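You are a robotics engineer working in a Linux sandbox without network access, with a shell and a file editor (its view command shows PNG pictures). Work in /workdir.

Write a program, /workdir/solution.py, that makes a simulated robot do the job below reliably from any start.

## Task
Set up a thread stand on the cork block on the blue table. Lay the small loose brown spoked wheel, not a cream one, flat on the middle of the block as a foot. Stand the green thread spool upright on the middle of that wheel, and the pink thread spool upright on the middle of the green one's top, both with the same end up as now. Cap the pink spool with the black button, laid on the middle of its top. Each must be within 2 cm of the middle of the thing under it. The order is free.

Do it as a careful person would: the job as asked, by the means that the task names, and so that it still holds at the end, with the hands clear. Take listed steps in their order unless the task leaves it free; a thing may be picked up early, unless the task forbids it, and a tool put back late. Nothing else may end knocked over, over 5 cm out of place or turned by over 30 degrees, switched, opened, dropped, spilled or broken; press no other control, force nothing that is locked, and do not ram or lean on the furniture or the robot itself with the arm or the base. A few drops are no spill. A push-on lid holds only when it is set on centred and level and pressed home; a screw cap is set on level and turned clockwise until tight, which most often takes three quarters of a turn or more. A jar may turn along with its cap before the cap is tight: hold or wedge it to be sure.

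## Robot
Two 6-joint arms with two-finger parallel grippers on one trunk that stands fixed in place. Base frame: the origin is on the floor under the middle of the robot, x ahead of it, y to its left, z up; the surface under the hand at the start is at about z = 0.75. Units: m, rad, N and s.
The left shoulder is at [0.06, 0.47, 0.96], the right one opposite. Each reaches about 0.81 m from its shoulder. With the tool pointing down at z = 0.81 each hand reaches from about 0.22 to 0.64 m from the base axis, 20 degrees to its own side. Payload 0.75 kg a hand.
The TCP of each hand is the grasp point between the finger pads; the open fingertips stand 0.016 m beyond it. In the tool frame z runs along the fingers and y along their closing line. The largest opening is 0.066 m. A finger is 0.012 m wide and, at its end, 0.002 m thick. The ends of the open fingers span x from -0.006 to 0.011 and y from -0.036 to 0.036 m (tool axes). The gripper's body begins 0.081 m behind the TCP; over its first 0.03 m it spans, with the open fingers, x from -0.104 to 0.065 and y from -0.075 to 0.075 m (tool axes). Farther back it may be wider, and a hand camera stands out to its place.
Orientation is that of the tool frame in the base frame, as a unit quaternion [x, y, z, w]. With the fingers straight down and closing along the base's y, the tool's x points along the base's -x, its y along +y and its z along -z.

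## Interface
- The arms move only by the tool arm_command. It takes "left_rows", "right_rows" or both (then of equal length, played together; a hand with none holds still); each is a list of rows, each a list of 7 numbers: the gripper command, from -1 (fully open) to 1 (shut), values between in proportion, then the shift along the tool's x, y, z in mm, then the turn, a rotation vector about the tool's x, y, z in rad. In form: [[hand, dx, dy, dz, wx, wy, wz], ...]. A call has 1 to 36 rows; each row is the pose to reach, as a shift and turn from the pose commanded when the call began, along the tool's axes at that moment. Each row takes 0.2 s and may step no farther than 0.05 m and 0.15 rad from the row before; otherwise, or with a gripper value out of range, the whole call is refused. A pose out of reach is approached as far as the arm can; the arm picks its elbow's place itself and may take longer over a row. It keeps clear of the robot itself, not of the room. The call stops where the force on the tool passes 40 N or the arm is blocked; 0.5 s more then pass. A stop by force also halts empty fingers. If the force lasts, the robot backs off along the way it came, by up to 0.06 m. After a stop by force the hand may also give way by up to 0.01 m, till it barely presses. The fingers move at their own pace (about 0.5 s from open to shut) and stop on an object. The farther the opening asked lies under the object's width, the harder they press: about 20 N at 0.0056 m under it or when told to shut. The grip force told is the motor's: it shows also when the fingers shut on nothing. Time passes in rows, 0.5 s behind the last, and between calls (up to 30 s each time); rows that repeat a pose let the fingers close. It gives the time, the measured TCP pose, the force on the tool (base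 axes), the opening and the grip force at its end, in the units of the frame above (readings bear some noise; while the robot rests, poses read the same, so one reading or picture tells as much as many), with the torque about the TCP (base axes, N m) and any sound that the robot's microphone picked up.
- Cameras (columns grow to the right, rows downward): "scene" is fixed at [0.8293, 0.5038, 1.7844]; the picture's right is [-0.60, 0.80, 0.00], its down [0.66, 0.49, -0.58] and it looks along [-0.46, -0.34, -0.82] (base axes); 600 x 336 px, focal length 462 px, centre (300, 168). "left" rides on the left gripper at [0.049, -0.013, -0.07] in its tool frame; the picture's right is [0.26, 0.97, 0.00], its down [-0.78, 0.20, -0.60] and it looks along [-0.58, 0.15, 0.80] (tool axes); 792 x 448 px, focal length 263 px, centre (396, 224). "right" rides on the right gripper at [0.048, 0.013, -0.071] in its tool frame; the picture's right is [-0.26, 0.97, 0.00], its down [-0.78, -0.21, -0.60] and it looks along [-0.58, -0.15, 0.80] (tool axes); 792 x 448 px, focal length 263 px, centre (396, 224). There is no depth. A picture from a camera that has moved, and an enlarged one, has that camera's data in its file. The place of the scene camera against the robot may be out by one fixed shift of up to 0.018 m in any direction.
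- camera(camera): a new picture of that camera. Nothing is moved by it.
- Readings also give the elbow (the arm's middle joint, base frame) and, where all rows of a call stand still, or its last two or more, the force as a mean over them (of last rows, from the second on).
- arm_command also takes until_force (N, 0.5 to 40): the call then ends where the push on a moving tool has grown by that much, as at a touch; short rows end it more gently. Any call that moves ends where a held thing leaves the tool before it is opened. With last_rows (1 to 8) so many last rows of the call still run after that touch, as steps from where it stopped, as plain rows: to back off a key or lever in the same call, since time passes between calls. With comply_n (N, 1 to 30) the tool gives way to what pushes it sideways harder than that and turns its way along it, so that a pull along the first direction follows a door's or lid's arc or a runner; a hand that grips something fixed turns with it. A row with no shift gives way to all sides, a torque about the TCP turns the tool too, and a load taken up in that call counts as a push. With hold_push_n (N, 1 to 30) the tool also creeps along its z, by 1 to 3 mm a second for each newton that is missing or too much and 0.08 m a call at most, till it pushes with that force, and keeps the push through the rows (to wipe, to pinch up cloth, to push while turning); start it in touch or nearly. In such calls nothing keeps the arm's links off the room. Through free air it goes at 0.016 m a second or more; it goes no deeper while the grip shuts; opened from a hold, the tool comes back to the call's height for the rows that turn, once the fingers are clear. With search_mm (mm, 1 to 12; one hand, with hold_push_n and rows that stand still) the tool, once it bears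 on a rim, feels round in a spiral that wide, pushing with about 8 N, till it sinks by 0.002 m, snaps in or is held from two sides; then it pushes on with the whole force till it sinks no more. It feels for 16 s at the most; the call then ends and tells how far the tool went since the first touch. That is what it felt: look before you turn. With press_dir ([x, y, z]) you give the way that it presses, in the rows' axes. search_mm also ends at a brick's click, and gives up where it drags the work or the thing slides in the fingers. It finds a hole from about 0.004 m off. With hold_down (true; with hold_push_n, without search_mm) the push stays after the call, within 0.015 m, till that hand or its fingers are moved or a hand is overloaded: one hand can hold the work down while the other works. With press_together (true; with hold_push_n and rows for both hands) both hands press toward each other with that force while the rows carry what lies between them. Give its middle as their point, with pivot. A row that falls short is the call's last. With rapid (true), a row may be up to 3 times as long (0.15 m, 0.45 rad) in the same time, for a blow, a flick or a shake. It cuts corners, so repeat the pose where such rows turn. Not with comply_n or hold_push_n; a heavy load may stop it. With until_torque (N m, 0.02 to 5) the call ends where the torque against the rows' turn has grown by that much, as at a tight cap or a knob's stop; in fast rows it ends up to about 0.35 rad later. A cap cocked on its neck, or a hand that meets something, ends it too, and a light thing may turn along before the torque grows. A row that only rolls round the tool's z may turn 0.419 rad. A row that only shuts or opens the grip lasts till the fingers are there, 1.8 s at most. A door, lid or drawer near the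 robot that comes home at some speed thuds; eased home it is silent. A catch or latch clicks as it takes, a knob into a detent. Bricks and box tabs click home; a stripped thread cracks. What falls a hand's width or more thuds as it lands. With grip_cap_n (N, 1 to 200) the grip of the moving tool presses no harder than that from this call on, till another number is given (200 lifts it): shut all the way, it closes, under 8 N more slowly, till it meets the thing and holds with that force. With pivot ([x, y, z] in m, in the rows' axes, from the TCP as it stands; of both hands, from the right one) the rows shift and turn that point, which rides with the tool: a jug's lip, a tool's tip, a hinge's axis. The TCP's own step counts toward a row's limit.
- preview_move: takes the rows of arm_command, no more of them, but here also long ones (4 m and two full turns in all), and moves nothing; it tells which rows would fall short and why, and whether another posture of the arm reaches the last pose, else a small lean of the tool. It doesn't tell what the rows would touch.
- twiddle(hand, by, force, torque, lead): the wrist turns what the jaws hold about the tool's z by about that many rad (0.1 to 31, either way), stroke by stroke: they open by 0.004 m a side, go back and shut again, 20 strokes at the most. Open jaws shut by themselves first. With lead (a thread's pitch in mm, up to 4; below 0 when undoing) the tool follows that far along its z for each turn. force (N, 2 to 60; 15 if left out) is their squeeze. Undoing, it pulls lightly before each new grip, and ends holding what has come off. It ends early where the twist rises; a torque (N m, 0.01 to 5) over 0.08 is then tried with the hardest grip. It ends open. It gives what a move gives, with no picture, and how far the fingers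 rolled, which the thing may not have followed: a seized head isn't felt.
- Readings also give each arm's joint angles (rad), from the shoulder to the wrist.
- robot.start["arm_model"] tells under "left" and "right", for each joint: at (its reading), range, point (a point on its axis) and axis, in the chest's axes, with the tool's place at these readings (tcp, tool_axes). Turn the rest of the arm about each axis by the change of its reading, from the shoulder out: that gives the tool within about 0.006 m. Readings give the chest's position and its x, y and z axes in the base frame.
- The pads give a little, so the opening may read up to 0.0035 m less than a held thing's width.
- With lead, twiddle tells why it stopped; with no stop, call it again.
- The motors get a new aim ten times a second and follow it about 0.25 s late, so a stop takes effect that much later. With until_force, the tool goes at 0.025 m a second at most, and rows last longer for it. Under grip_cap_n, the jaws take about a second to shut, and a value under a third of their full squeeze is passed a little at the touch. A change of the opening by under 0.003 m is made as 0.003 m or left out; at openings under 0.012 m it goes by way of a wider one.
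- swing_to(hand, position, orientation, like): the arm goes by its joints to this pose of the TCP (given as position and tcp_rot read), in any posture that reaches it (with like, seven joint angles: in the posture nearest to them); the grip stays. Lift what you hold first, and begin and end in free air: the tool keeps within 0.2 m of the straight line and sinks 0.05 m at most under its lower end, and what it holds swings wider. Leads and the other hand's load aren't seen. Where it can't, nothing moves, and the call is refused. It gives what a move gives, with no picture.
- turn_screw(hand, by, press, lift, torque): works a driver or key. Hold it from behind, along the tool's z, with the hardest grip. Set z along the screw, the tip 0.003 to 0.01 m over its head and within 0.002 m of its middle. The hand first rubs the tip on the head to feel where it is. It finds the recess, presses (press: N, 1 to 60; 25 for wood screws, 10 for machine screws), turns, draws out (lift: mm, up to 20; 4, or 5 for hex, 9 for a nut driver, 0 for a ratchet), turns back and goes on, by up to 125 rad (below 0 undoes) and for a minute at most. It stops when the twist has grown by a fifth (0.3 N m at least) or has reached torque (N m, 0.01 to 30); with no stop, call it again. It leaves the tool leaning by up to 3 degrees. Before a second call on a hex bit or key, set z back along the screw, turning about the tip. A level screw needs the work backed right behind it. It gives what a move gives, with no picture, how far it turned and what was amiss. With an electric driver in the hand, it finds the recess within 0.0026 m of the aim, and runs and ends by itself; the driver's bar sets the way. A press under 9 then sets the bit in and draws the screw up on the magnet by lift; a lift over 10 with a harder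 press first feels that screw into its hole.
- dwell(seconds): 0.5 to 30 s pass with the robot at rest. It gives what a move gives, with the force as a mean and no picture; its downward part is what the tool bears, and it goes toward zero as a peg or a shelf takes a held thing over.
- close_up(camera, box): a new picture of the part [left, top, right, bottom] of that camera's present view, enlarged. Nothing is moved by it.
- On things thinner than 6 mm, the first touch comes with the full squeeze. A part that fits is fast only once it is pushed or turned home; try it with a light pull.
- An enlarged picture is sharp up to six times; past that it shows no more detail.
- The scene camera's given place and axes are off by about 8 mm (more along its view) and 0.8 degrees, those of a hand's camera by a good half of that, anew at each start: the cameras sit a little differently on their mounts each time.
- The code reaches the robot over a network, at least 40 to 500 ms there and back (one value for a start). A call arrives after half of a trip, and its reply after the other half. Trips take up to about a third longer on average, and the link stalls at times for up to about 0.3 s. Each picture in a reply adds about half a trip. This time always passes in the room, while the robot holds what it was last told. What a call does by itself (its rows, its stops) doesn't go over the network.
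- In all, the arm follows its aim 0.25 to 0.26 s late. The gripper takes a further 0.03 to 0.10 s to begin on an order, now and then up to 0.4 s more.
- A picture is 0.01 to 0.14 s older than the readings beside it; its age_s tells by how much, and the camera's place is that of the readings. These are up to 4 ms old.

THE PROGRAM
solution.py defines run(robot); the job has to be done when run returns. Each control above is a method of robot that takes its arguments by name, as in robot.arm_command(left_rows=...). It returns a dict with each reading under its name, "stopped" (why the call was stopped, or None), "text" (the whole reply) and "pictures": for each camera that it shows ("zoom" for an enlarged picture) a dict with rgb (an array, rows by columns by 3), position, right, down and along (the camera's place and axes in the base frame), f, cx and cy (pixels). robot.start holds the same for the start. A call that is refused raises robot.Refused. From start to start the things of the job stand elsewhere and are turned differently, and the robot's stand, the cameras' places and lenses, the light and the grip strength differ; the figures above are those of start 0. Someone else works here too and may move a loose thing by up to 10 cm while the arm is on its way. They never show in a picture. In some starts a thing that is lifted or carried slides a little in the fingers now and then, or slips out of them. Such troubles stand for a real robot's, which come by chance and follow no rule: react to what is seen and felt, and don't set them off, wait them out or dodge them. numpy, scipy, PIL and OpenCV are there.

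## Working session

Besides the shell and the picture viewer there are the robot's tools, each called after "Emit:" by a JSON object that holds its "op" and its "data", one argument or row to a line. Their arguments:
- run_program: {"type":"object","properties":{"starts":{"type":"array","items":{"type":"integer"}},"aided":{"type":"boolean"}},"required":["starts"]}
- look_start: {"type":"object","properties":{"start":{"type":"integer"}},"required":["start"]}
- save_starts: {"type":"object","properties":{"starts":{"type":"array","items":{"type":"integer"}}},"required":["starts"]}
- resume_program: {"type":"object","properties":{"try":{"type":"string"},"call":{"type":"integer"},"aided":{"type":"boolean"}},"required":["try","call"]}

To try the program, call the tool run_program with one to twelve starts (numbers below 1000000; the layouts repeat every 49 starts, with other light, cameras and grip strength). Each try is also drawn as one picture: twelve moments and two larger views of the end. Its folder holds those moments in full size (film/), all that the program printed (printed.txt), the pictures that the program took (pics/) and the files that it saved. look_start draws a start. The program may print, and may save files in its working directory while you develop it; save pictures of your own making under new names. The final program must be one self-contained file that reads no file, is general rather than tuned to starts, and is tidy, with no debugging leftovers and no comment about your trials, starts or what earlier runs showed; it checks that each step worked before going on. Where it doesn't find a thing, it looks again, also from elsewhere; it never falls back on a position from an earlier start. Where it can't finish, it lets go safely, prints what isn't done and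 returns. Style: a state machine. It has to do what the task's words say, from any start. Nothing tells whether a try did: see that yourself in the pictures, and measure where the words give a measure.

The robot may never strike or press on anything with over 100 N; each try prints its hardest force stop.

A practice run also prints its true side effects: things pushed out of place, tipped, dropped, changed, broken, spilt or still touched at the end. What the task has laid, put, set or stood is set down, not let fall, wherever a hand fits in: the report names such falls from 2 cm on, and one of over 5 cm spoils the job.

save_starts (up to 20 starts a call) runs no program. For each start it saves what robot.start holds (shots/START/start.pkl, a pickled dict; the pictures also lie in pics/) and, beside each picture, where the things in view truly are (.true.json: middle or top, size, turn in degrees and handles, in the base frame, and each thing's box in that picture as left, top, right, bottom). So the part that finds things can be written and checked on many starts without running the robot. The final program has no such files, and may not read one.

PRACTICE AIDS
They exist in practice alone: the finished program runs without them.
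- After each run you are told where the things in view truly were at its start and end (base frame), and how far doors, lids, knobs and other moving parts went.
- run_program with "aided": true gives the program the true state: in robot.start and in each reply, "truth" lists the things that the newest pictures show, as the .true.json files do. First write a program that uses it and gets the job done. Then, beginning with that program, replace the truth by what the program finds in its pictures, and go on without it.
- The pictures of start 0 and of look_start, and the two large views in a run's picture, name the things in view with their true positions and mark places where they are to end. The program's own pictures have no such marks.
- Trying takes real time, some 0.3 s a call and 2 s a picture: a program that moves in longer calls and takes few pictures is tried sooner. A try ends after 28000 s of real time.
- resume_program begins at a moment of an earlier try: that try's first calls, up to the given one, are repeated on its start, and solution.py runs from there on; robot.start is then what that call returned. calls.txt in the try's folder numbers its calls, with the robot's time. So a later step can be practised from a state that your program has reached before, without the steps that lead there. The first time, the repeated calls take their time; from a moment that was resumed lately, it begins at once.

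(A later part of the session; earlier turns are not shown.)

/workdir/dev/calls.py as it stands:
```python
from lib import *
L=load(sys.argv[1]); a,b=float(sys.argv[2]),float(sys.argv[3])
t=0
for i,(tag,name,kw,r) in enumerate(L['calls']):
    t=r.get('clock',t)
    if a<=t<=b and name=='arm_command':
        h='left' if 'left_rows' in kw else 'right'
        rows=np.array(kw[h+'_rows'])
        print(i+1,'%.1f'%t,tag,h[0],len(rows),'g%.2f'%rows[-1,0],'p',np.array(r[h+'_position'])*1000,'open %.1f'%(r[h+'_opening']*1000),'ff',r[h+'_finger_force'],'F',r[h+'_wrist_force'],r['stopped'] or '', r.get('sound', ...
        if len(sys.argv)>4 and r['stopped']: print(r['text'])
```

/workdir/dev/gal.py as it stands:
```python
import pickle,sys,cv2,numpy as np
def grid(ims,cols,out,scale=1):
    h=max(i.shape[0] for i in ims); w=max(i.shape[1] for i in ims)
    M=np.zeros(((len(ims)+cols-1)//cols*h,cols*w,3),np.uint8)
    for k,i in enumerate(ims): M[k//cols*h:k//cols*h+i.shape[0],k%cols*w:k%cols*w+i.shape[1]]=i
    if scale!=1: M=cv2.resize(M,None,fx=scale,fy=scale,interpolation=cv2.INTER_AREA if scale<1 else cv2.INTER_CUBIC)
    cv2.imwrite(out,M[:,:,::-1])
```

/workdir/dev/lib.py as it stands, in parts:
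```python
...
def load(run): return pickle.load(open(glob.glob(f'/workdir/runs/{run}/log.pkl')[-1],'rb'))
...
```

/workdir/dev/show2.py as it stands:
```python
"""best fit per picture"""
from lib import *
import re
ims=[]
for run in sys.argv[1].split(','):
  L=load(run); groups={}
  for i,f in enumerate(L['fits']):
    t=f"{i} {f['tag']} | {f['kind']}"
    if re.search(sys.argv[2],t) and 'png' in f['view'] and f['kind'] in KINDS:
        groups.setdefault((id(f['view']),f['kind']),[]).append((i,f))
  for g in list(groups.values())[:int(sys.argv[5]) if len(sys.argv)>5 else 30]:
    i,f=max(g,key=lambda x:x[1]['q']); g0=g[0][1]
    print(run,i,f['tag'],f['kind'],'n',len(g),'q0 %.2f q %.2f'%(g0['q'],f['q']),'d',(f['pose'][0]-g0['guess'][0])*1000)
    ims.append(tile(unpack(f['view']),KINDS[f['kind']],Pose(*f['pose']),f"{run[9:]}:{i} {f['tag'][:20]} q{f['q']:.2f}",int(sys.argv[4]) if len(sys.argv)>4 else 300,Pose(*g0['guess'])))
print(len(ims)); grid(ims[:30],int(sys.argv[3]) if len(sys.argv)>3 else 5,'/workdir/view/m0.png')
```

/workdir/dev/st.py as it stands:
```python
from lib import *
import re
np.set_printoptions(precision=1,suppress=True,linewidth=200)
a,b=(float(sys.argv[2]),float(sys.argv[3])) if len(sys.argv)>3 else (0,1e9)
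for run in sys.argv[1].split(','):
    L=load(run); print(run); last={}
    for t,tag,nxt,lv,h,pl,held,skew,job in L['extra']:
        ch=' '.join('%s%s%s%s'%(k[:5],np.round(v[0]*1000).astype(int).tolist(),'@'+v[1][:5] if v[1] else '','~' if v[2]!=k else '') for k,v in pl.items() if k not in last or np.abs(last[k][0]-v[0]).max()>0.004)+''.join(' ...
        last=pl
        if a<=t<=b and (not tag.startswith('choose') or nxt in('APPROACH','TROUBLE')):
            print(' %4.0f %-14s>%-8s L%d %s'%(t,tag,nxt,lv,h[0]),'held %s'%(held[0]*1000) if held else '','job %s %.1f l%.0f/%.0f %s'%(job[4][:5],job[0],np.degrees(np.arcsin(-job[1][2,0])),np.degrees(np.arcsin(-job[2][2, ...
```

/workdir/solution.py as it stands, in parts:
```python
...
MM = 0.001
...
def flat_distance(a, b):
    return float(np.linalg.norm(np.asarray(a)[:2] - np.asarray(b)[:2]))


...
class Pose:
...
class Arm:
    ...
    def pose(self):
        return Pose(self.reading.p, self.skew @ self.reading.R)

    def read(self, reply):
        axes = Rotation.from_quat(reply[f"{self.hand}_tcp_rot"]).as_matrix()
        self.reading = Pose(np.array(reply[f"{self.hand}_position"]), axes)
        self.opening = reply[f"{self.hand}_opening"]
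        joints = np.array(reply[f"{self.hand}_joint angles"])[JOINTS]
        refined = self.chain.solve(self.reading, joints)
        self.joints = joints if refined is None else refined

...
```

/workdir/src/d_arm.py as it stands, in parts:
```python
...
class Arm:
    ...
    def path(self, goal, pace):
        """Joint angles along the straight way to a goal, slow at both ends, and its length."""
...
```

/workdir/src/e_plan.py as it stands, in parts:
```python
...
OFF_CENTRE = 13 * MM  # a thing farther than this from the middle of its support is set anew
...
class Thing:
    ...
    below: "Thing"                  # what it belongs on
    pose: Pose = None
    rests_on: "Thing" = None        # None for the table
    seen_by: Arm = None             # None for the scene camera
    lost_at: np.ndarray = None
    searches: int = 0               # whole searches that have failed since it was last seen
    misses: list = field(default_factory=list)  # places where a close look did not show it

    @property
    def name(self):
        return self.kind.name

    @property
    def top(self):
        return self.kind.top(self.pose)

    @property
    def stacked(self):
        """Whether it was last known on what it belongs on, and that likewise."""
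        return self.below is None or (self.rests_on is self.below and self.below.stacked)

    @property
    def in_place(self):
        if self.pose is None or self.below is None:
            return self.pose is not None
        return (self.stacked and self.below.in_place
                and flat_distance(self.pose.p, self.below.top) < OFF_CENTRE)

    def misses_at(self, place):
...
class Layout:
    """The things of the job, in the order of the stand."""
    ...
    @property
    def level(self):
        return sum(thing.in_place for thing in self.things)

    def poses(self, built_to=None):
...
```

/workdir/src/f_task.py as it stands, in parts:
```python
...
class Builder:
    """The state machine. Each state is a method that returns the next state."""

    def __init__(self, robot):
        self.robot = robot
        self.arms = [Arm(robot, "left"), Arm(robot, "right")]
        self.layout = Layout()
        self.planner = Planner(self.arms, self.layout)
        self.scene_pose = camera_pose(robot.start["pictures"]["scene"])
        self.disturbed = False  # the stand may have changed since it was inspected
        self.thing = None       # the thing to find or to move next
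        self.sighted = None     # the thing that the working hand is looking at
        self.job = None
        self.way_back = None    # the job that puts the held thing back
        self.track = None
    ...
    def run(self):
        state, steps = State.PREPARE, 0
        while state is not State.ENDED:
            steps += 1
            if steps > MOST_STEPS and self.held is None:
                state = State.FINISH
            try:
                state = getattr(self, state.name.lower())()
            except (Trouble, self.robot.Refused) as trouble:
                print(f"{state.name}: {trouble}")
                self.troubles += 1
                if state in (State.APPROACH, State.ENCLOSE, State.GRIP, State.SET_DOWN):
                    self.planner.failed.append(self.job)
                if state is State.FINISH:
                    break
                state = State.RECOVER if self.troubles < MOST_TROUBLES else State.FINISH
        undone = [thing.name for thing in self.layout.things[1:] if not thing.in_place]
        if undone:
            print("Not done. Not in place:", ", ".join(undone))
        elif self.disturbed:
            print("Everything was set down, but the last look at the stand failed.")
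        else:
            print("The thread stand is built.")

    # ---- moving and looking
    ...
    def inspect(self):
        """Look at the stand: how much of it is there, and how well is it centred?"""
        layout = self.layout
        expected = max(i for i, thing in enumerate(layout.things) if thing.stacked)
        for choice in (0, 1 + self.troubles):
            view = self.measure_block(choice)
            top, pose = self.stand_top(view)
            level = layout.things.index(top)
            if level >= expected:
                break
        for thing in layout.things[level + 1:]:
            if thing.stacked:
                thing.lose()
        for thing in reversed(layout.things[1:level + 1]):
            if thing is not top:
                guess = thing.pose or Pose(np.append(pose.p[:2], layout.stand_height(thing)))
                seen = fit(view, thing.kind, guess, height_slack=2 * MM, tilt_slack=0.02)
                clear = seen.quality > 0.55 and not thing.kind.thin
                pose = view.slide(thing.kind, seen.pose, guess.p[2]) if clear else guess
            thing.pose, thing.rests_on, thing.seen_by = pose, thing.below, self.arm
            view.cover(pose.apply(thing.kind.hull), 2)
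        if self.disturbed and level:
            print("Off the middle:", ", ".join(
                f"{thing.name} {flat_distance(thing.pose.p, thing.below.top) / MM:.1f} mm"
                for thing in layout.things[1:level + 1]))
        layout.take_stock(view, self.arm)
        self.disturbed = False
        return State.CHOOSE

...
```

Emit:
{"op": "run_program", "data": {
  "starts": [65,66,67,69,70,71,72,73,74,75,76,77]
}}

```text
start 65: the program ran to its end; ended at 296 s after 159 calls; force stops 0; side effects: none; picture: runs/017_start65/film.png
truly, at the start (base frame, m): spare wheel middle [0.303, -0.226, 0.751], turned -24.0 degrees; sanding block middle [0.489, -0.009, 0.765], turned -137.0 degrees; thread spool middle [0.299, -0.081, 0.771], turned -25.0 degrees; thread spool middle [0.461, -0.182, 0.771], turned 150.0 degrees; button middle [0.467, -0.265, 0.752], turned -148.0 degrees; button middle [0.45, -0.352, 0.752], turned -90.0 degrees; display base middle [0.605, -0.255, 0.756], turned -90.0 degrees; kitchen scale middle [0.67, -0.63, 0.899], turned -90.0 degrees; plywood sheet middle [0.675, -0.035, 0.751], turned -8.0 degrees; spoked wheel middle [0.654, 0.218, 0.751], turned 6.0 degrees; hub disc middle [0.716, -0.005, 0.751], turned -8.0 degrees
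truly, at the end (base frame, m): spare wheel middle [0.488, -0.009, 0.781], turned -69.0 degrees; sanding block middle [0.489, -0.009, 0.765], turned -137.0 degrees; thread spool middle [0.489, -0.009, 0.804], turned -54.0 degrees; thread spool middle [0.489, -0.009, 0.847], turned 161.0 degrees; button middle [0.488, -0.009, 0.87], turned -158.0 degrees; button middle [0.45, -0.352, 0.752], turned -90.0 degrees; kitchen scale tare button middle [0.584, -0.685, 0.909], slid to -0.0 (shut 0.0, open 0.002)
truly, parts that move: kitchen scale tare button slides from 0 (shut) to 2 (open) mm: -0 at the start, -0 to -0 on the way, -0 at the end
Off the middle: brown wheel 0.7 mm
Off the middle: brown wheel 0.7 mm, green spool 1.4 mm
Off the middle: brown wheel 0.7 mm, green spool 1.2 mm, pink spool 0.9 mm
Off the middle: brown wheel 0.7 mm, green spool 1.1 mm, pink spool 0.8 mm, black button 1.1 mm
The thread stand is built.

start 66: the program ran to its end; ended at 327 s after 214 calls; force stops 0; side effects: none; picture: runs/017_start66/film.png
truly, at the start (base frame, m): spare wheel middle [0.227, 0.031, 0.751], turned -8.0 degrees; sanding block middle [0.493, -0.068, 0.765], turned -95.0 degrees; thread spool middle [0.381, 0.099, 0.771], turned -16.0 degrees; thread spool middle [0.489, -0.164, 0.771], turned 93.0 degrees; button middle [0.457, -0.212, 0.752], turned -166.0 degrees; button middle [0.431, -0.28, 0.752], turned -90.0 degrees; display base middle [0.555, -0.305, 0.756], turned -90.0 degrees; front bumper middle [0.543, 0.277, 0.751], turned -12.0 degrees; axle bar middle [0.583, 0.23, 0.751], turned -80.0 degrees; spoked wheel middle [0.604, 0.168, 0.751], turned 6.0 degrees; plywood sheet middle [0.625, -0.085, 0.751], turned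 -8.0 degrees; hub disc middle [0.594, 0.272, 0.751], turned -132.0 degrees; rear bumper middle [0.567, 0.31, 0.751], turned -49.0 degrees; nose panel middle [0.612, 0.24, 0.751], turned -101.0 degrees; floor plate middle [0.647, 0.201, 0.754], turned -123.0 degrees; spoked wheel middle [0.653, 0.168, 0.751], turned 10.0 degrees
truly, at the end (base frame, m): spare wheel middle [0.495, -0.064, 0.781], turned -156.0 degrees; sanding block middle [0.495, -0.063, 0.765], turned -95.0 degrees; thread spool middle [0.496, -0.065, 0.804], turned -34.0 degrees; thread spool middle [0.497, -0.065, 0.847], turned 100.0 degrees; button middle [0.497, -0.066, 0.87], turned -162.0 degrees; button middle [0.431, -0.28, 0.752], turned -90.0 degrees; kitchen scale middle [0.62, -0.68, 0.899], turned -90.0 degrees; display base middle [0.555, -0.305, 0.756], turned -90.0 degrees; side panel middle [0.635, 0.39, 0.807], turned 18.0 degrees; front bumper middle [0.543, 0.277, 0.751], turned -12.0 degrees
CARRY: the right arm was stopped: stopped in row 28 (right hand): the held thing left the tool; the commanded pose is now the measured one
Off the middle: brown wheel 25.1 mm
SET_DOWN: the right arm was stopped: stopped in row 4 (right hand): the held thing left the tool; the commanded pose is now the measured one
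Off the middle: brown wheel 17.8 mm
Off the middle: brown wheel 2.0 mm
Off the middle: brown wheel 2.0 mm, green spool 1.3 mm
Off the middle: brown wheel 2.0 mm, green spool 1.2 mm, pink spool 1.1 mm
Off the middle: brown wheel 2.0 mm, green spool 1.3 mm, pink spool 1.0 mm, black button 0.8 mm
The thread stand is built.

start 67: the program ran to its end; ended at 278 s after 158 calls; force stops 0; side effects: none; picture: runs/017_start67/film.png
truly, at the start (base frame, m): spare wheel middle [0.38, -0.032, 0.751], turned 180.0 degrees; sanding block middle [0.471, 0.12, 0.765], turned 78.0 degrees; thread spool middle [0.332, 0.071, 0.771], turned -85.0 degrees; thread spool middle [0.418, -0.001, 0.771], turned -12.0 degrees; button middle [0.424, -0.109, 0.752], turned -148.0 degrees; button middle [0.4, -0.164, 0.752], turned -90.0 degrees; display base middle [0.555, -0.305, 0.756], turned -90.0 degrees; plywood sheet middle [0.625, -0.085, 0.751], turned -8.0 degrees; front bumper middle [0.543, 0.277, 0.751], turned -12.0 degrees; axle bar middle [0.583, 0.23, 0.751], turned -80.0 degrees; hub disc middle [0.666, -0.054, 0.751], turned -8.0 degrees; spoked wheel middle [0.604, 0.168, 0.751], turned 6.0 degrees; rear bumper middle [0.567, 0.31, 0.751], turned -49.0 degrees; hub disc middle [0.594, 0.272, 0.751], turned -132.0 degrees; nose panel middle [0.612, 0.24, 0.751], turned -101.0 degrees; floor plate middle [0.647, 0.201, 0.754], turned -123.0 degrees
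truly, at the end (base frame, m): spare wheel middle [0.47, 0.12, 0.781], turned 152.0 degrees; sanding block middle [0.471, 0.12, 0.765], turned 78.0 degrees; thread spool middle [0.47, 0.119, 0.804], turned -69.0 degrees; thread spool middle [0.469, 0.119, 0.847], turned 0.0 degrees; button middle [0.468, 0.119, 0.87], turned -132.0 degrees; kitchen scale middle [0.62, -0.68, 0.899], turned -90.0 degrees; display base middle [0.555, -0.305, 0.756], turned -90.0 degrees; side panel middle [0.635, 0.39, 0.807], turned 18.0 degrees; button middle [0.4, -0.164, 0.752], turned -90.0 degrees; front bumper middle [0.543, 0.277, 0.751], turned -12.0 degrees; rear bumper middle [0.567, 0.31, 0.751], turned -49.0 degrees
truly, parts that move: kitchen scale tare button slides from 0 (shut) to 2 (open) mm: -0 at the start, -0 to -0 on the way, -0 at the end
Off the middle: brown wheel 0.6 mm
Off the middle: brown wheel 0.6 mm, green spool 0.2 mm
Off the middle: brown wheel 0.6 mm, green spool 0.7 mm, pink spool 0.6 mm
Off the middle: brown wheel 0.6 mm, green spool 1.0 mm, pink spool 1.0 mm, black button 1.3 mm
The thread stand is built.

start 69: the program ran to its end; ended at 299 s after 169 calls; force stops 0; side effects: none; picture: runs/017_start69/film.png
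truly, at the start (base frame, m): spare wheel middle [0.252, 0.017, 0.751], turned -146.0 degrees; sanding block middle [0.438, -0.049, 0.765], turned -158.0 degrees; thread spool middle [0.407, 0.14, 0.771], turned -68.0 degrees; thread spool middle [0.37, -0.154, 0.771], turned -44.0 degrees; button middle [0.42, -0.194, 0.752], turned 105.0 degrees; button middle [0.4, -0.318, 0.752], turned -90.0 degrees; display base middle [0.555, -0.305, 0.756], turned -90.0 degrees; spoked wheel middle [0.604, 0.168, 0.751], turned 6.0 degrees; front bumper middle [0.543, 0.277, 0.751], turned -12.0 degrees; axle bar middle [0.583, 0.23, 0.751], turned -80.0 degrees; nose panel middle [0.612, 0.24, 0.751], turned -101.0 degrees; hub disc middle [0.594, 0.272, 0.751], turned -132.0 degrees; spoked wheel middle [0.653, 0.168, 0.751], turned 10.0 degrees; rear bumper middle [0.567, 0.31, 0.751], turned -49.0 degrees; floor plate middle [0.647, 0.201, 0.754], turned -123.0 degrees; plywood sheet middle [0.625, -0.085, 0.751], turned -8.0 degrees
truly, at the end (base frame, m): spare wheel middle [0.438, -0.05, 0.781], turned 120.0 degrees; sanding block middle [0.438, -0.049, 0.765], turned -158.0 degrees; thread spool middle [0.438, -0.05, 0.804], turned -107.0 degrees; thread spool middle [0.438, -0.049, 0.847], turned -41.0 degrees; button middle [0.44, -0.05, 0.87], turned 117.0 degrees; button middle [0.4, -0.318, 0.752], turned -90.0 degrees; display base middle [0.555, -0.305, 0.756], turned -90.0 degrees; kitchen scale middle [0.62, -0.68, 0.899], turned -90.0 degrees; side panel middle [0.635, 0.39, 0.807], turned 18.0 degrees; front bumper middle [0.543, 0.277, 0.751], turned -12.0 degrees; rear bumper middle [0.567, 0.31, 0.751], turned -49.0 degrees
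Off the middle: brown wheel 0.6 mm
Off the middle: brown wheel 1.2 mm, green spool 0.3 mm
Off the middle: brown wheel 1.2 mm, green spool 1.1 mm, pink spool 0.4 mm
Off the middle: brown wheel 1.2 mm, green spool 1.0 mm, pink spool 0.4 mm, black button 1.8 mm
The thread stand is built.

start 70: the program ran to its end; ended at 289 s after 157 calls; force stops 0; side effects: none; picture: runs/017_start70/film.png
truly, at the start (base frame, m): spare wheel middle [0.294, -0.116, 0.751], turned -58.0 degrees; sanding block middle [0.441, -0.097, 0.765], turned -177.0 degrees; thread spool middle [0.231, 0.034, 0.771], turned 128.0 degrees; thread spool middle [0.327, -0.177, 0.771], turned -160.0 degrees; button middle [0.433, -0.306, 0.752], turned 27.0 degrees; button middle [0.4, -0.381, 0.752], turned -90.0 degrees; display base middle [0.555, -0.255, 0.756], turned -90.0 degrees; kitchen scale tare button middle [0.534, -0.685, 0.909], slid to -0.0 (shut 0.0, open 0.002); plywood sheet middle [0.625, -0.035, 0.751], turned -8.0 degrees; kitchen scale middle [0.62, -0.63, 0.899], turned -90.0 degrees
truly, at the end (base frame, m): spare wheel middle [0.441, -0.098, 0.781], turned -86.0 degrees; sanding block middle [0.441, -0.097, 0.765], turned -177.0 degrees; thread spool middle [0.44, -0.098, 0.804], turned 25.0 degrees; thread spool middle [0.441, -0.098, 0.847], turned -165.0 degrees; button middle [0.442, -0.098, 0.87], turned 49.0 degrees; button middle [0.4, -0.381, 0.752], turned -90.0 degrees; kitchen scale tare button middle [0.534, -0.685, 0.909], slid to -0.0 (shut 0.0, open 0.002); kitchen scale middle [0.62, -0.63, 0.899], turned -90.0 degrees; front bumper middle [0.543, 0.327, 0.751], turned -12.0 degrees; rear bumper middle [0.567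, 0.36, 0.751], turned -49.0 degrees; side panel middle [0.635, 0.44, 0.807], turned 18.0 degrees
truly, parts that move: kitchen scale tare button slides from 0 (shut) to 2 (open) mm: -0 at the start, -0 to -0 on the way, -0 at the end
Off the middle: brown wheel 0.5 mm
Off the middle: brown wheel 0.5 mm, green spool 1.6 mm
Off the middle: brown wheel 0.5 mm, green spool 1.8 mm, pink spool 0.6 mm
Off the middle: brown wheel 0.5 mm, green spool 1.9 mm, pink spool 0.5 mm, black button 0.8 mm
The thread stand is built.

start 71: the program ran to its end; ended at 294 s after 187 calls; force stops 0; side effects: none; picture: runs/017_start71/film.png
truly, at the start (base frame, m): spare wheel middle [0.298, 0.09, 0.751], turned -30.0 degrees; sanding block middle [0.518, 0.191, 0.765], turned 99.0 degrees; thread spool middle [0.291, 0.134, 0.771], turned -79.0 degrees; thread spool middle [0.402, 0.035, 0.771], turned -32.0 degrees; button middle [0.471, 0.026, 0.752], turned -16.0 degrees; button middle [0.4, -0.102, 0.752], turned -90.0 degrees; front bumper middle [0.543, 0.377, 0.751], turned -12.0 degrees; display base middle [0.555, -0.205, 0.756], turned -90.0 degrees; axle bar middle [0.583, 0.33, 0.751], turned -80.0 degrees; spoked wheel middle [0.604, 0.268, 0.751], turned 6.0 degrees; rear bumper middle [0.567, 0.41, 0.751], turned -49.0 degrees; hub disc middle [0.594, 0.372, 0.751], turned -132.0 degrees; nose panel middle [0.612, 0.34, 0.751], turned -101.0 degrees; hub disc middle [0.586, 0.433, 0.751], turned -25.0 degrees; seat side middle [0.642, 0.324, 0.751], turned -68.0 degrees; floor plate middle [0.647, 0.301, 0.754], turned -123.0 degrees
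truly, at the end (base frame, m): spare wheel middle [0.519, 0.192, 0.781], turned -24.0 degrees; sanding block middle [0.52, 0.191, 0.765], turned 99.0 degrees; thread spool middle [0.52, 0.192, 0.804], turned -53.0 degrees; thread spool middle [0.521, 0.191, 0.847], turned -10.0 degrees; button middle [0.522, 0.19, 0.87], turned -2.0 degrees; kitchen scale tare button middle [0.534, -0.635, 0.909], slid to -0.0 (shut 0.0, open 0.002); kitchen scale middle [0.62, -0.58, 0.899], turned -90.0 degrees; front bumper middle [0.543, 0.377, 0.751], turned -12.0 degrees; wood chip middle [0.528, 0.324, 0.751], turned -102.0 degrees; rear bumper middle [0.567, 0.41, 0.751], turned -49.0 degrees; hub disc middle [0.586, 0.433, 0.751], turned -25.0 degrees; side panel middle [0.635, 0.49, 0.807], turned 18.0 degrees; plywood trial strip middle [0.505, -0.81, 0.891], turned -90.0 degrees
truly, parts that move: kitchen scale tare button slides from 0 (shut) to 2 (open) mm: -0 at the start, -0 to -0 on the way, -0 at the end
CARRY: the left arm was stopped: stopped in row 19 (left hand): the held thing left the tool; the commanded pose is now the measured one
Off the middle: brown wheel 21.7 mm
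Off the middle: brown wheel 1.1 mm
Off the middle: brown wheel 1.1 mm, green spool 0.4 mm
Off the middle: brown wheel 1.1 mm, green spool 0.9 mm, pink spool 1.2 mm
Off the middle: brown wheel 1.1 mm, green spool 0.3 mm, pink spool 1.5 mm, black button 1.6 mm
The thread stand is built.

start 72: the program ran to its end; ended at 328 s after 182 calls; force stops 0; side effects: none; picture: runs/017_start72/film.png
truly, at the start (base frame, m): spare wheel middle [0.293, 0.178, 0.751], turned 123.0 degrees; sanding block middle [0.539, -0.024, 0.765], turned -80.0 degrees; thread spool middle [0.522, 0.205, 0.771], turned 158.0 degrees; thread spool middle [0.328, -0.019, 0.771], turned 35.0 degrees; button middle [0.477, -0.061, 0.752], turned -95.0 degrees; button middle [0.45, -0.166, 0.752], turned -90.0 degrees; display base middle [0.605, -0.305, 0.756], turned -90.0 degrees; plywood sheet middle [0.675, -0.085, 0.751], turned -8.0 degrees; front bumper middle [0.593, 0.277, 0.751], turned -12.0 degrees; axle bar middle [0.633, 0.23, 0.751], turned -80.0 degrees; hub disc middle [0.716, -0.054, 0.751], turned -8.0 degrees
truly, at the end (base frame, m): spare wheel middle [0.538, -0.024, 0.781], turned -176.0 degrees; sanding block middle [0.539, -0.024, 0.765], turned -80.0 degrees; thread spool middle [0.54, -0.024, 0.804], turned 112.0 degrees; thread spool middle [0.54, -0.025, 0.847], turned -11.0 degrees; button middle [0.54, -0.025, 0.87], turned -95.0 degrees; kitchen scale tare button middle [0.584, -0.735, 0.909], slid to -0.0 (shut 0.0, open 0.002)
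truly, parts that move: kitchen scale tare button slides from 0 (shut) to 2 (open) mm: -0 at the start, -0 to -0 on the way, -0 at the end
Off the middle: brown wheel 0.3 mm
Off the middle: brown wheel 0.3 mm, green spool 1.2 mm
Off the middle: brown wheel 0.3 mm, green spool 1.4 mm, pink spool 0.8 mm
Off the middle: brown wheel 0.3 mm, green spool 1.4 mm, pink spool 0.7 mm, black button 0.2 mm
The thread stand is built.

start 73: the program ran to its end; ended at 305 s after 188 calls; force stops 0; side effects: none; picture: runs/017_start73/film.png
truly, at the start (base frame, m): spare wheel middle [0.254, 0.247, 0.751], turned -38.0 degrees; sanding block middle [0.488, 0.146, 0.765], turned 174.0 degrees; thread spool middle [0.302, 0.19, 0.771], turned 119.0 degrees; thread spool middle [0.361, 0.004, 0.771], turned -124.0 degrees; button middle [0.42, -0.031, 0.752], turned 163.0 degrees; button middle [0.4, -0.096, 0.752], turned -90.0 degrees; front bumper middle [0.543, 0.377, 0.751], turned -12.0 degrees; axle bar middle [0.583, 0.33, 0.751], turned -80.0 degrees; rear bumper middle [0.567, 0.41, 0.751], turned -49.0 degrees; hub disc middle [0.594, 0.372, 0.751], turned -132.0 degrees; spoked wheel middle [0.604, 0.268, 0.751], turned 6.0 degrees; nose panel middle [0.612, 0.34, 0.751], turned -101.0 degrees; hub disc middle [0.586, 0.433, 0.751], turned -25.0 degrees; side panel middle [0.635, 0.49, 0.807], turned 18.0 degrees; seat side middle [0.642, 0.324, 0.751], turned -68.0 degrees; floor plate middle [0.647, 0.301, 0.754], turned -123.0 degrees
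truly, at the end (base frame, m): spare wheel middle [0.487, 0.146, 0.781], turned -21.0 degrees; sanding block middle [0.488, 0.146, 0.765], turned 174.0 degrees; thread spool middle [0.487, 0.145, 0.804], turned 146.0 degrees; thread spool middle [0.487, 0.145, 0.847], turned -105.0 degrees; button middle [0.487, 0.145, 0.87], turned -180.0 degrees; kitchen scale tare button middle [0.534, -0.635, 0.909], slid to -0.0 (shut 0.0, open 0.002); kitchen scale middle [0.62, -0.58, 0.899], turned -90.0 degrees; front bumper middle [0.543, 0.377, 0.751], turned -12.0 degrees; wood chip middle [0.528, 0.324, 0.751], turned -102.0 degrees; rear bumper middle [0.567, 0.41, 0.751], turned -49.0 degrees; hub disc middle [0.586, 0.433, 0.751], turned -25.0 degrees; side panel middle [0.635, 0.49, 0.807], turned 18.0 degrees; plywood trial strip middle [0.505, -0.81, 0.891], turned -90.0 degrees
truly, parts that move: kitchen scale tare button slides from 0 (shut) to 2 (open) mm: -0 at the start, -0 to -0 on the way, -0 at the end
CARRY: the left arm was stopped: stopped in row 9 (left hand): the held thing left the tool; the commanded pose is now the measured one
Off the middle: brown wheel 1.2 mm
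Off the middle: brown wheel 1.2 mm, green spool 0.7 mm
Off the middle: brown wheel 1.2 mm, green spool 1.1 mm, pink spool 1.0 mm
Off the middle: brown wheel 1.2 mm, green spool 1.2 mm, pink spool 0.2 mm, black button 0.2 mm
The thread stand is built.

start 74: the program ran to its end; ended at 286 s after 170 calls; force stops 0; side effects: none; picture: runs/017_start74/film.png
truly, at the start (base frame, m): spare wheel middle [0.298, -0.053, 0.751], turned -33.0 degrees; sanding block middle [0.501, 0.001, 0.765], turned 78.0 degrees; thread spool middle [0.497, 0.132, 0.771], turned -8.0 degrees; thread spool middle [0.306, -0.185, 0.771], turned 143.0 degrees; button middle [0.472, -0.176, 0.752], turned 134.0 degrees; button middle [0.45, -0.315, 0.752], turned -90.0 degrees; display base middle [0.605, -0.205, 0.756], turned -90.0 degrees; plywood sheet middle [0.675, 0.015, 0.751], turned -8.0 degrees; spoked wheel middle [0.654, 0.268, 0.751], turned 6.0 degrees; axle bar middle [0.633, 0.33, 0.751], turned -80.0 degrees; hub disc middle [0.716, 0.045, 0.751], turned -8.0 degrees
truly, at the end (base frame, m): spare wheel middle [0.499, 0.001, 0.781], turned 1.0 degrees; sanding block middle [0.501, 0.001, 0.765], turned 78.0 degrees; thread spool middle [0.5, 0.003, 0.804], turned -32.0 degrees; thread spool middle [0.5, 0.002, 0.847], turned 90.0 degrees; button middle [0.501, 0.002, 0.87], turned 173.0 degrees; button middle [0.45, -0.315, 0.752], turned -90.0 degrees; kitchen scale tare button middle [0.584, -0.635, 0.909], slid to -0.0 (shut 0.0, open 0.002); kitchen scale middle [0.67, -0.58, 0.899], turned -90.0 degrees
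truly, parts that move: kitchen scale tare button slides from 0 (shut) to 2 (open) mm: -0 at the start, -0 to -0 on the way, -0 at the end
Off the middle: brown wheel 0.7 mm
Off the middle: brown wheel 0.7 mm, green spool 3.0 mm
Off the middle: brown wheel 0.7 mm, green spool 1.7 mm, pink spool 2.3 mm
Off the middle: brown wheel 0.7 mm, green spool 1.7 mm, pink spool 2.0 mm, black button 0.0 mm
The thread stand is built.

start 75: the program ran to its end; ended at 378 s after 216 calls; force stops 0; side effects: button tipped; picture: runs/017_start75/film.png
truly, at the start (base frame, m): spare wheel middle [0.367, -0.037, 0.751], turned 17.0 degrees; sanding block middle [0.449, -0.17, 0.765], turned 167.0 degrees; thread spool middle [0.453, -0.001, 0.771], turned -20.0 degrees; thread spool middle [0.308, -0.066, 0.771], turned 150.0 degrees; button middle [0.392, -0.278, 0.752], turned -130.0 degrees; hub disc middle [0.468, -0.474, 0.751], turned -53.0 degrees; plywood sheet middle [0.417, -0.467, 0.751], turned -53.0 degrees; spoked wheel middle [0.581, -0.273, 0.751], turned -39.0 degrees; spoked wheel middle [0.616, -0.307, 0.751], turned -35.0 degrees; spoked wheel middle [0.643, -0.332, 0.751], turned -89.0 degrees; floor plate middle [0.635, -0.28, 0.754], turned -168.0 degrees; spoked wheel middle [0.657, -0.303, 0.751], turned -51.0 degrees; axle bar middle [0.61, -0.214, 0.751], turned -125.0 degrees; seat side middle [0.647, -0.26, 0.751], turned -113.0 degrees; pliers middle [0.516, -0.605, 0.758], turned -123.0 degrees; button middle [0.261, -0.305, 0.752], turned -135.0 degrees
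truly, at the end (base frame, m): spare wheel middle [0.449, -0.172, 0.781], turned -1.0 degrees; sanding block middle [0.449, -0.17, 0.765], turned 167.0 degrees; thread spool middle [0.451, -0.172, 0.804], turned -33.0 degrees; thread spool middle [0.449, -0.171, 0.847], turned 129.0 degrees; button middle [0.449, -0.171, 0.87], turned -10.0 degrees; display base middle [0.212, -0.573, 0.756], turned -135.0 degrees; plywood sheet middle [0.417, -0.467, 0.751], turned -53.0 degrees; button middle [0.261, -0.305, 0.752], turned -135.0 degrees; hub disc middle [0.468, -0.474, 0.751], turned -53.0 degrees; tin of beeswax middle [0.361, -0.672, 0.762], turned -135.0 degrees; pliers middle [0.516, -0.605, 0.758], turned -123.0 degrees
Off the middle: brown wheel 0.9 mm
Off the middle: brown wheel 0.9 mm, green spool 1.3 mm
Off the middle: brown wheel 0.9 mm, green spool 1.7 mm, pink spool 2.2 mm
CARRY: the right arm was stopped: stopped in row 9 (right hand): the held thing left the tool; the commanded pose is now the measured one
Off the middle: brown wheel 0.9 mm, green spool 0.6 mm, pink spool 4.4 mm
Off the middle: brown wheel 0.9 mm, green spool 1.7 mm, pink spool 2.0 mm, black button 0.9 mm
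The thread stand is built.

start 76: the program ran to its end; ended at 349 s after 186 calls; force stops 0; side effects: none; picture: runs/017_start76/film.png
truly, at the start (base frame, m): spare wheel middle [0.235, 0.032, 0.751], turned 12.0 degrees; sanding block middle [0.499, 0.201, 0.765], turned -152.0 degrees; thread spool middle [0.244, 0.368, 0.771], turned 159.0 degrees; thread spool middle [0.271, 0.13, 0.771], turned 72.0 degrees; button middle [0.417, 0.032, 0.752], turned 7.0 degrees; button middle [0.4, -0.098, 0.752], turned -90.0 degrees; front bumper middle [0.543, 0.327, 0.751], turned -12.0 degrees; rear bumper middle [0.567, 0.36, 0.751], turned -49.0 degrees; plywood sheet middle [0.625, -0.035, 0.751], turned -8.0 degrees; hub disc middle [0.586, 0.383, 0.751], turned -25.0 degrees; side panel middle [0.635, 0.44, 0.807], turned 18.0 degrees; axle bar middle [0.583, 0.28, 0.751], turned -80.0 degrees; hub disc middle [0.594, 0.322, 0.751], turned -132.0 degrees; spoked wheel middle [0.604, 0.218, 0.751], turned 6.0 degrees; dashboard middle [0.616, 0.391, 0.751], turned -109.0 degrees; nose panel middle [0.612, 0.29, 0.751], turned -101.0 degrees
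truly, at the end (base frame, m): spare wheel middle [0.498, 0.202, 0.781], turned 141.0 degrees; sanding block middle [0.499, 0.201, 0.765], turned -152.0 degrees; thread spool middle [0.5, 0.202, 0.804], turned -132.0 degrees; thread spool middle [0.5, 0.202, 0.847], turned 99.0 degrees; button middle [0.5, 0.203, 0.87], turned 25.0 degrees; kitchen scale tare button middle [0.534, -0.685, 0.909], slid to -0.0 (shut 0.0, open 0.002); kitchen scale middle [0.62, -0.63, 0.899], turned -90.0 degrees; front bumper middle [0.543, 0.327, 0.751], turned -12.0 degrees; rear bumper middle [0.567, 0.36, 0.751], turned -49.0 degrees; side panel middle [0.635, 0.44, 0.807], turned 18.0 degrees; hub disc middle [0.586, 0.383, 0.751], turned -25.0 degrees
truly, parts that move: kitchen scale tare button slides from 0 (shut) to 2 (open) mm: -0 at the start, -0 to -0 on the way, -0 at the end
CARRY: the left arm was stopped: stopped in row 7 (left hand): the held thing left the tool; the commanded pose is now the measured one
Off the middle: brown wheel 0.8 mm
Off the middle: brown wheel 0.8 mm, green spool 1.6 mm
Off the middle: brown wheel 0.8 mm, green spool 2.0 mm, pink spool 1.0 mm
Off the middle: brown wheel 0.8 mm, green spool 1.8 mm, pink spool 0.9 mm, black button 1.4 mm
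The thread stand is built.

start 77: the program ran to its end; ended at 275 s after 170 calls; force stops 0; side effects: none; picture: runs/017_start77/film.png
truly, at the start (base frame, m): spare wheel middle [0.253, -0.173, 0.751], turned -120.0 degrees; sanding block middle [0.411, -0.178, 0.765], turned -68.0 degrees; thread spool middle [0.374, 0.013, 0.771], turned 99.0 degrees; thread spool middle [0.301, -0.217, 0.771], turned 104.0 degrees; button middle [0.43, -0.252, 0.752], turned -90.0 degrees; button middle [0.4, -0.342, 0.752], turned -90.0 degrees; display base middle [0.555, -0.305, 0.756], turned -90.0 degrees; kitchen scale tare button middle [0.534, -0.735, 0.909], slid to -0.0 (shut 0.0, open 0.002); kitchen scale middle [0.62, -0.68, 0.899], turned -90.0 degrees
truly, at the end (base frame, m): spare wheel middle [0.41, -0.178, 0.781], turned 136.0 degrees; sanding block middle [0.411, -0.178, 0.765], turned -68.0 degrees; thread spool middle [0.41, -0.179, 0.804], turned 82.0 degrees; thread spool middle [0.41, -0.178, 0.847], turned 99.0 degrees; button middle [0.409, -0.179, 0.87], turned -35.0 degrees; button middle [0.4, -0.342, 0.752], turned -90.0 degrees; display base middle [0.555, -0.305, 0.756], turned -90.0 degrees; kitchen scale middle [0.62, -0.68, 0.899], turned -90.0 degrees; side panel middle [0.635, 0.39, 0.807], turned 18.0 degrees; front bumper middle [0.543, 0.277, 0.751], turned -12.0 degrees
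truly, parts that move: kitchen scale tare button slides from 0 (shut) to 2 (open) mm: -0 at the start, -0 to -0 on the way, -0 at the end
Off the middle: brown wheel 0.5 mm
Off the middle: brown wheel 0.5 mm, green spool 0.6 mm
Off the middle: brown wheel 0.5 mm, green spool 0.7 mm, pink spool 0.7 mm
Off the middle: brown wheel 0.5 mm, green spool 0.6 mm, pink spool 0.6 mm, black button 1.4 mm
The thread stand is built.
```

```bash
cd /workdir/dev && python st.py 017_start75 235 380 | cut -c1-130 | grep -v "sight\|inspect\|release"; python calls.py 017_start75 262 285 | cut -c1-135; python show2.py 017_start75 'black . black button' 8 185 24 | tail -1
```

```text
017_start75
  243 choose black  >APPROACH L4 r  job black 0.1 l-0/-0  
  257 approach black>ENCLOSE  L4 r   
  277 enclose black >GRIP     L4 r   
  282 grip black    >CARRY    L4 r held [ 5.5 -0.1 17.3]   -black
  290 carry black   >TROUBLE  L4 r held [ 5.5 -0.1 17.3]  
  295 recover black >CHOOSE   L4 r   
  311 find black    >CHOOSE   L4 r   black[469, -378, 752]
  317 choose black  >APPROACH L4 r  job black 0.0 l-0/-0  
  330 approach black>ENCLOSE  L4 r   
  336 enclose black >GRIP     L4 r   
  341 grip black    >CARRY    L4 r held [ 4.  -0.  15.8]   -black
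  350 carry black   >SET_DOWN L4 r held [ 3.5  0.  15.9]  
  363 set_down black>RELEASE  L4 r held [ 3.4  0.  15.9]  
  378 finish black  >ENDED    L5 r   
152 262.9 enclose black r 7 g-0.07 p [ 396.9 -275.2  765.9] open 35.3 ff 0.3 F [-8.8, -4.2, 4.9]  
154 265.6 enclose black r 8 g-0.07 p [ 397.2 -275.2  765.8] open 35.6 ff 1.1 F [-0.6, 0.1, 11.8]  
156 268.4 enclose black r 8 g-0.07 p [ 397.2 -275.2  765.8] open 35.6 ff 0.7 F [-1.5, -1.1, 13.5]  
158 271.4 enclose black r 9 g-0.07 p [ 397.2 -275.3  765.9] open 35.6 ff 0.9 F [-6.6, -3.3, 14.1]  
160 274.4 enclose black r 9 g-0.07 p [ 397.2 -275.3  765.9] open 35.6 ff 1.2 F [3.6, 2.2, 12.9]  
162 277.4 enclose black r 9 g-0.07 p [ 397.1 -275.5  766. ] open 35.3 ff 1.2 F [3.2, 2.2, 14.1]  
164 279.5 grip black r 4 g1.00 p [ 398.  -277.8  765.7] open 20.5 ff 22.3 F [2.5, -0.7, 9.4]  
166 282.5 grip black r 9 g1.00 p [ 398.5 -278.9  784.6] open 20.5 ff 22.1 F [2.5, -0.5, -4.0]  
24
```

View /workdir/view/m0.png

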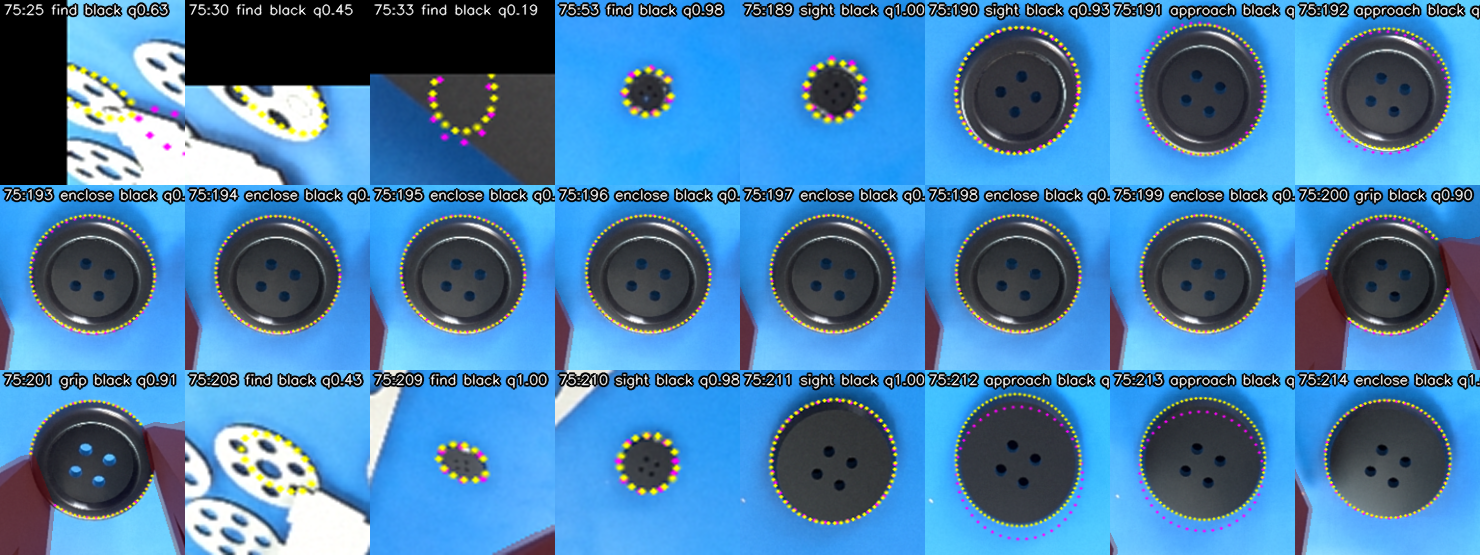

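```bash
cd /workdir/dev && cat > depth.py <<'EOF'
from lib import *
import os
R=[]
for d in sorted(glob.glob('/workdir/runs/'+sys.argv[1])):
    L=pickle.load(open(d+'/log.pkl','rb')); E=L['extra']
    for i,e in enumerate(E):
        if e[1] in('grip brown','grip black') and e[2]=='CARRY':
            end=next(x for x in E[i+1:] if x[2] in('TROUBLE','RELEASE'))
            calls=[c for c in L['calls'] if c[1]=='arm_command' and e[0]-0.01<=c[3]['clock']<=end[0]+0.01]
            slip=any('left the tool' in (c[3]['stopped'] or '') for c in calls)
            if end[2]=='TROUBLE' and not slip: continue
            h=e[4]; p,Rm=e[6]; r=calls[0][3]
            n=sum(1 for x in E[:i] if x[1].startswith('grip') and x[2]=='CARRY')
            R.append((os.path.basename(d),e[1][5:],slip,n,np.degrees(np.arcsin(-e[8][1][2,0])),p[0]*1000,p[2]*1000-16,np.degrees(np.arcsin(Rm[1,2])),r[h+'_opening']*1000,r[h+'_finger_force']))
for k in('brown','black'):
    a=np.array([r[4:] for r in R if r[1]==k and not r[2]])
    print(k,'held on',len(a),'(lean, x, tips above underside, roll, opening, force)'); print(np.percentile(a,[0,10,50,90,100],axis=0))
    for r in R:
        if r[1]==k and r[2]: print('  slip',r[0],'lift',r[3],np.array(r[4:]))
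print([ (r[0],round(r[4]),round(r[6],1)) for r in R if r[1]=='black' and not r[2] and r[6]>1.0])
EOF
python depth.py '01[1-7]_*'
```

```text
brown held on 67 (lean, x, tips above underside, roll, opening, force)
[[-10.     1.2    0.13  -0.77  29.1   19.7 ]
 [ -0.     3.67   0.37  -0.32  29.2   21.62]
 [ 15.     6.15   0.98  -0.01  29.4   32.5 ]
 [ 27.     9.04   1.52   0.29  29.6   33.1 ]
 [ 38.    10.43   1.83   0.55  29.8   33.6 ]]
  slip 011_start17 lift 0 [15.    6.48  1.35  0.13 29.3  30.9 ]
  slip 011_start5 lift 0 [27.    8.96  0.97 -0.3  29.4  28.6 ]
  slip 012_start29 lift 0 [ 8.    5.01  0.87  0.22 29.5  32.2 ]
  slip 013_start34 lift 0 [ 8.    5.59  0.96 -0.14 29.6  32.8 ]
  slip 013_start34 lift 1 [-20.     2.1    1.85  -0.31  29.3   32.7 ]
  slip 015_start62 lift 0 [21.    7.33  1.37 -0.11 29.4  24.8 ]
  slip 015_start62 lift 1 [21.    8.76  0.85  0.38 29.4  25.3 ]
  slip 015_start85 lift 0 [-10.     3.83   1.43  -0.03  29.4   33.1 ]
  slip 016_start53 lift 0 [21.    9.3   0.44  0.17 29.1  33.3 ]
  slip 017_start66 lift 0 [15.    6.29  1.44 -0.2  29.4  22.8 ]
  slip 017_start66 lift 1 [21.    7.04  1.49  0.06 29.7  22.9 ]
  slip 017_start71 lift 0 [ 8.    7.37  0.69  0.26 29.4  32.5 ]
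  slip 017_start73 lift 0 [-10.     2.95   1.68  -0.07  29.5   21.  ]
  slip 017_start76 lift 0 [ 8.    5.34  1.17  0.4  29.2  32.7 ]
black held on 64 (lean, x, tips above underside, roll, opening, force)
[[-20.     0.32  -0.99  -1.28  20.1   19.8 ]
 [  8.     5.54  -0.08  -0.27  20.2   21.59]
 [ 21.     8.48   0.64  -0.03  20.4   32.2 ]
 [ 33.    10.08   1.37   0.37  20.5   33.1 ]
 [ 38.    10.95   1.93   0.72  20.8   33.6 ]]
  slip 017_start75 lift 3 [-0.    5.5   1.29  0.34 20.5  22.1 ]
[('011_start11', 15, np.float64(1.1)), ('012_start28', 21, np.float64(1.2)), ('013_start12', -20, np.float64(1.7)), ('013_start19', 33, np.float64(1.4)), ('013_start37', 27, np.float64(1.4)), ('013_start8', 38, np.float64(1.2)), ('015_start85', 15, np.float64(1.2)), ('016_start52', 21, np.float64(1.3)), ('016_start54', 33, np.float64(1.6)), ('016_start55', 21, np.float64(1.5)), ('016_start56', 21, np.float64(1.0)), ('016_start58', 8, np.float64(1.0)), ('016_start61', -20, np.float64(1.4)), ('017_start70', 8, np.float64(1.1)), ('017_start72', 33, np.float64(1.3)), ('017_start73', 21, np.float64(1.1)), ('017_start77', -20, np.float64(1.9))]
```

```bash
cd /workdir && python - <<'EOF'
def sub(s,a,b):
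    assert s.count(a)==1,(a,s.count(a)); return s.replace(a,b)
p='src/e_plan.py'; s=open(p).read()
s=sub(s,'''    @property
    def stacked(self):''','''    @property
    def offset(self):
        """How far it is from the middle of what it belongs on."""
        return flat_distance(self.pose.p, self.below.top)

    @property
    def stacked(self):''')
s=sub(s,'''        return (self.stacked and self.below.in_place
                and flat_distance(self.pose.p, self.below.top) < OFF_CENTRE)
''','''        return self.stacked and self.below.in_place and self.offset < OFF_CENTRE
''')
s=sub(s,'''    def level(self):
''','''    def level(self):
        """How many things are in place, the block included."""
''')
open(p,'w').write(s)
p='src/f_task.py'; s=open(p).read()
s=sub(s,'''        undone = [thing.name for thing in self.layout.things[1:] if not thing.in_place]
''','''        self.report()

    def report(self):
        parts = self.layout.things[1:]
        undone = [thing.name for thing in parts if not thing.in_place]
''')
s=sub(s,'''            print("The thread stand is built.")
''','''            print("The thread stand is built. Off the middle:",
                  ", ".join(f"{thing.name} {thing.offset / MM:.1f} mm" for thing in parts))
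''')
s=sub(s,'''        if self.disturbed and level:
            print("Off the middle:", ", ".join(
                f"{thing.name} {flat_distance(thing.pose.p, thing.below.top) / MM:.1f} mm"
                for thing in layout.things[1:level + 1]))
''','')
s=sub(s,'''    """The state machine. Each state is a method that returns the next state."""
''','''    """The state machine. Each state is a method that returns the next state.

    One thing's move is SIGHT, APPROACH, ENCLOSE, GRIP, CARRY, SET_DOWN, RELEASE and INSPECT.
    A check that fails in any state leads through RECOVER back to CHOOSE.
    """
''')
open(p,'w').write(s)
EOF
./build.sh final && python - <<'EOF'
import ast,re,collections
src=open('/workdir/solution.py').read(); t=ast.parse(src)
defs=[n.name for n in ast.walk(t) if isinstance(n,(ast.FunctionDef,ast.ClassDef))]
defs+=[x.id for n in t.body if isinstance(n,ast.Assign) for y in n.targets for x in ast.walk(y) if isinstance(x,ast.Name)]
defs+=[a.asname or a.name for n in t.body if isinstance(n,(ast.Import,ast.ImportFrom)) for a in n.names]
used=collections.Counter([n.id for n in ast.walk(t) if isinstance(n,ast.Name) and isinstance(n.ctx,ast.Load)]+[n.attr for n in ast.walk(t) if isinstance(n,ast.Attribute) and isinstance(n.ctx,ast.Load)])
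print('unused:',[d for d in defs if not used[d] and not d.startswith('__')])
for f in ast.walk(t):
    if isinstance(f,ast.FunctionDef):
        st={n.id for n in ast.walk(f) if isinstance(n,ast.Name) and isinstance(n.ctx,ast.Store)}|{a.arg for a in f.args.args}
        ld={n.id for n in ast.walk(f) if isinstance(n,ast.Name) and isinstance(n.ctx,ast.Load)}
        if st-ld-{'_','self'}: print(f.name,st-ld)
print('long:',[i+1 for i,l in enumerate(src.splitlines()) if len(l)>100])
print('words:',re.findall(r'.*\b(?:truth|open\(|pickle|debug|trial|TODO|DEV|aided)\b.*',src))
EOF
python - <<'EOF'
import sys; sys.path.insert(0,'/workdir')
import solution as S, numpy as np
b=S.Builder.__new__(S.Builder); b.layout=S.Layout(); b.disturbed=False; b.report()
z=0.75
for t in b.layout.things: t.pose=S.Pose(np.array([.4,0,z])); t.rests_on=t.below; z+=t.kind.height
b.report()
EOF
```

```text
1667 solution.py
unused: ['prepare', 'choose', 'find', 'inspect', 'approach', 'enclose', 'carry', 'set_down', 'release', 'recover', 'finish']
long: []
words: []
Not done. Not in place: brown wheel, green spool, pink spool, black button
The thread stand is built. Off the middle: brown wheel 0.0 mm, green spool 0.0 mm, pink spool 0.0 mm, black button 0.0 mm
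```

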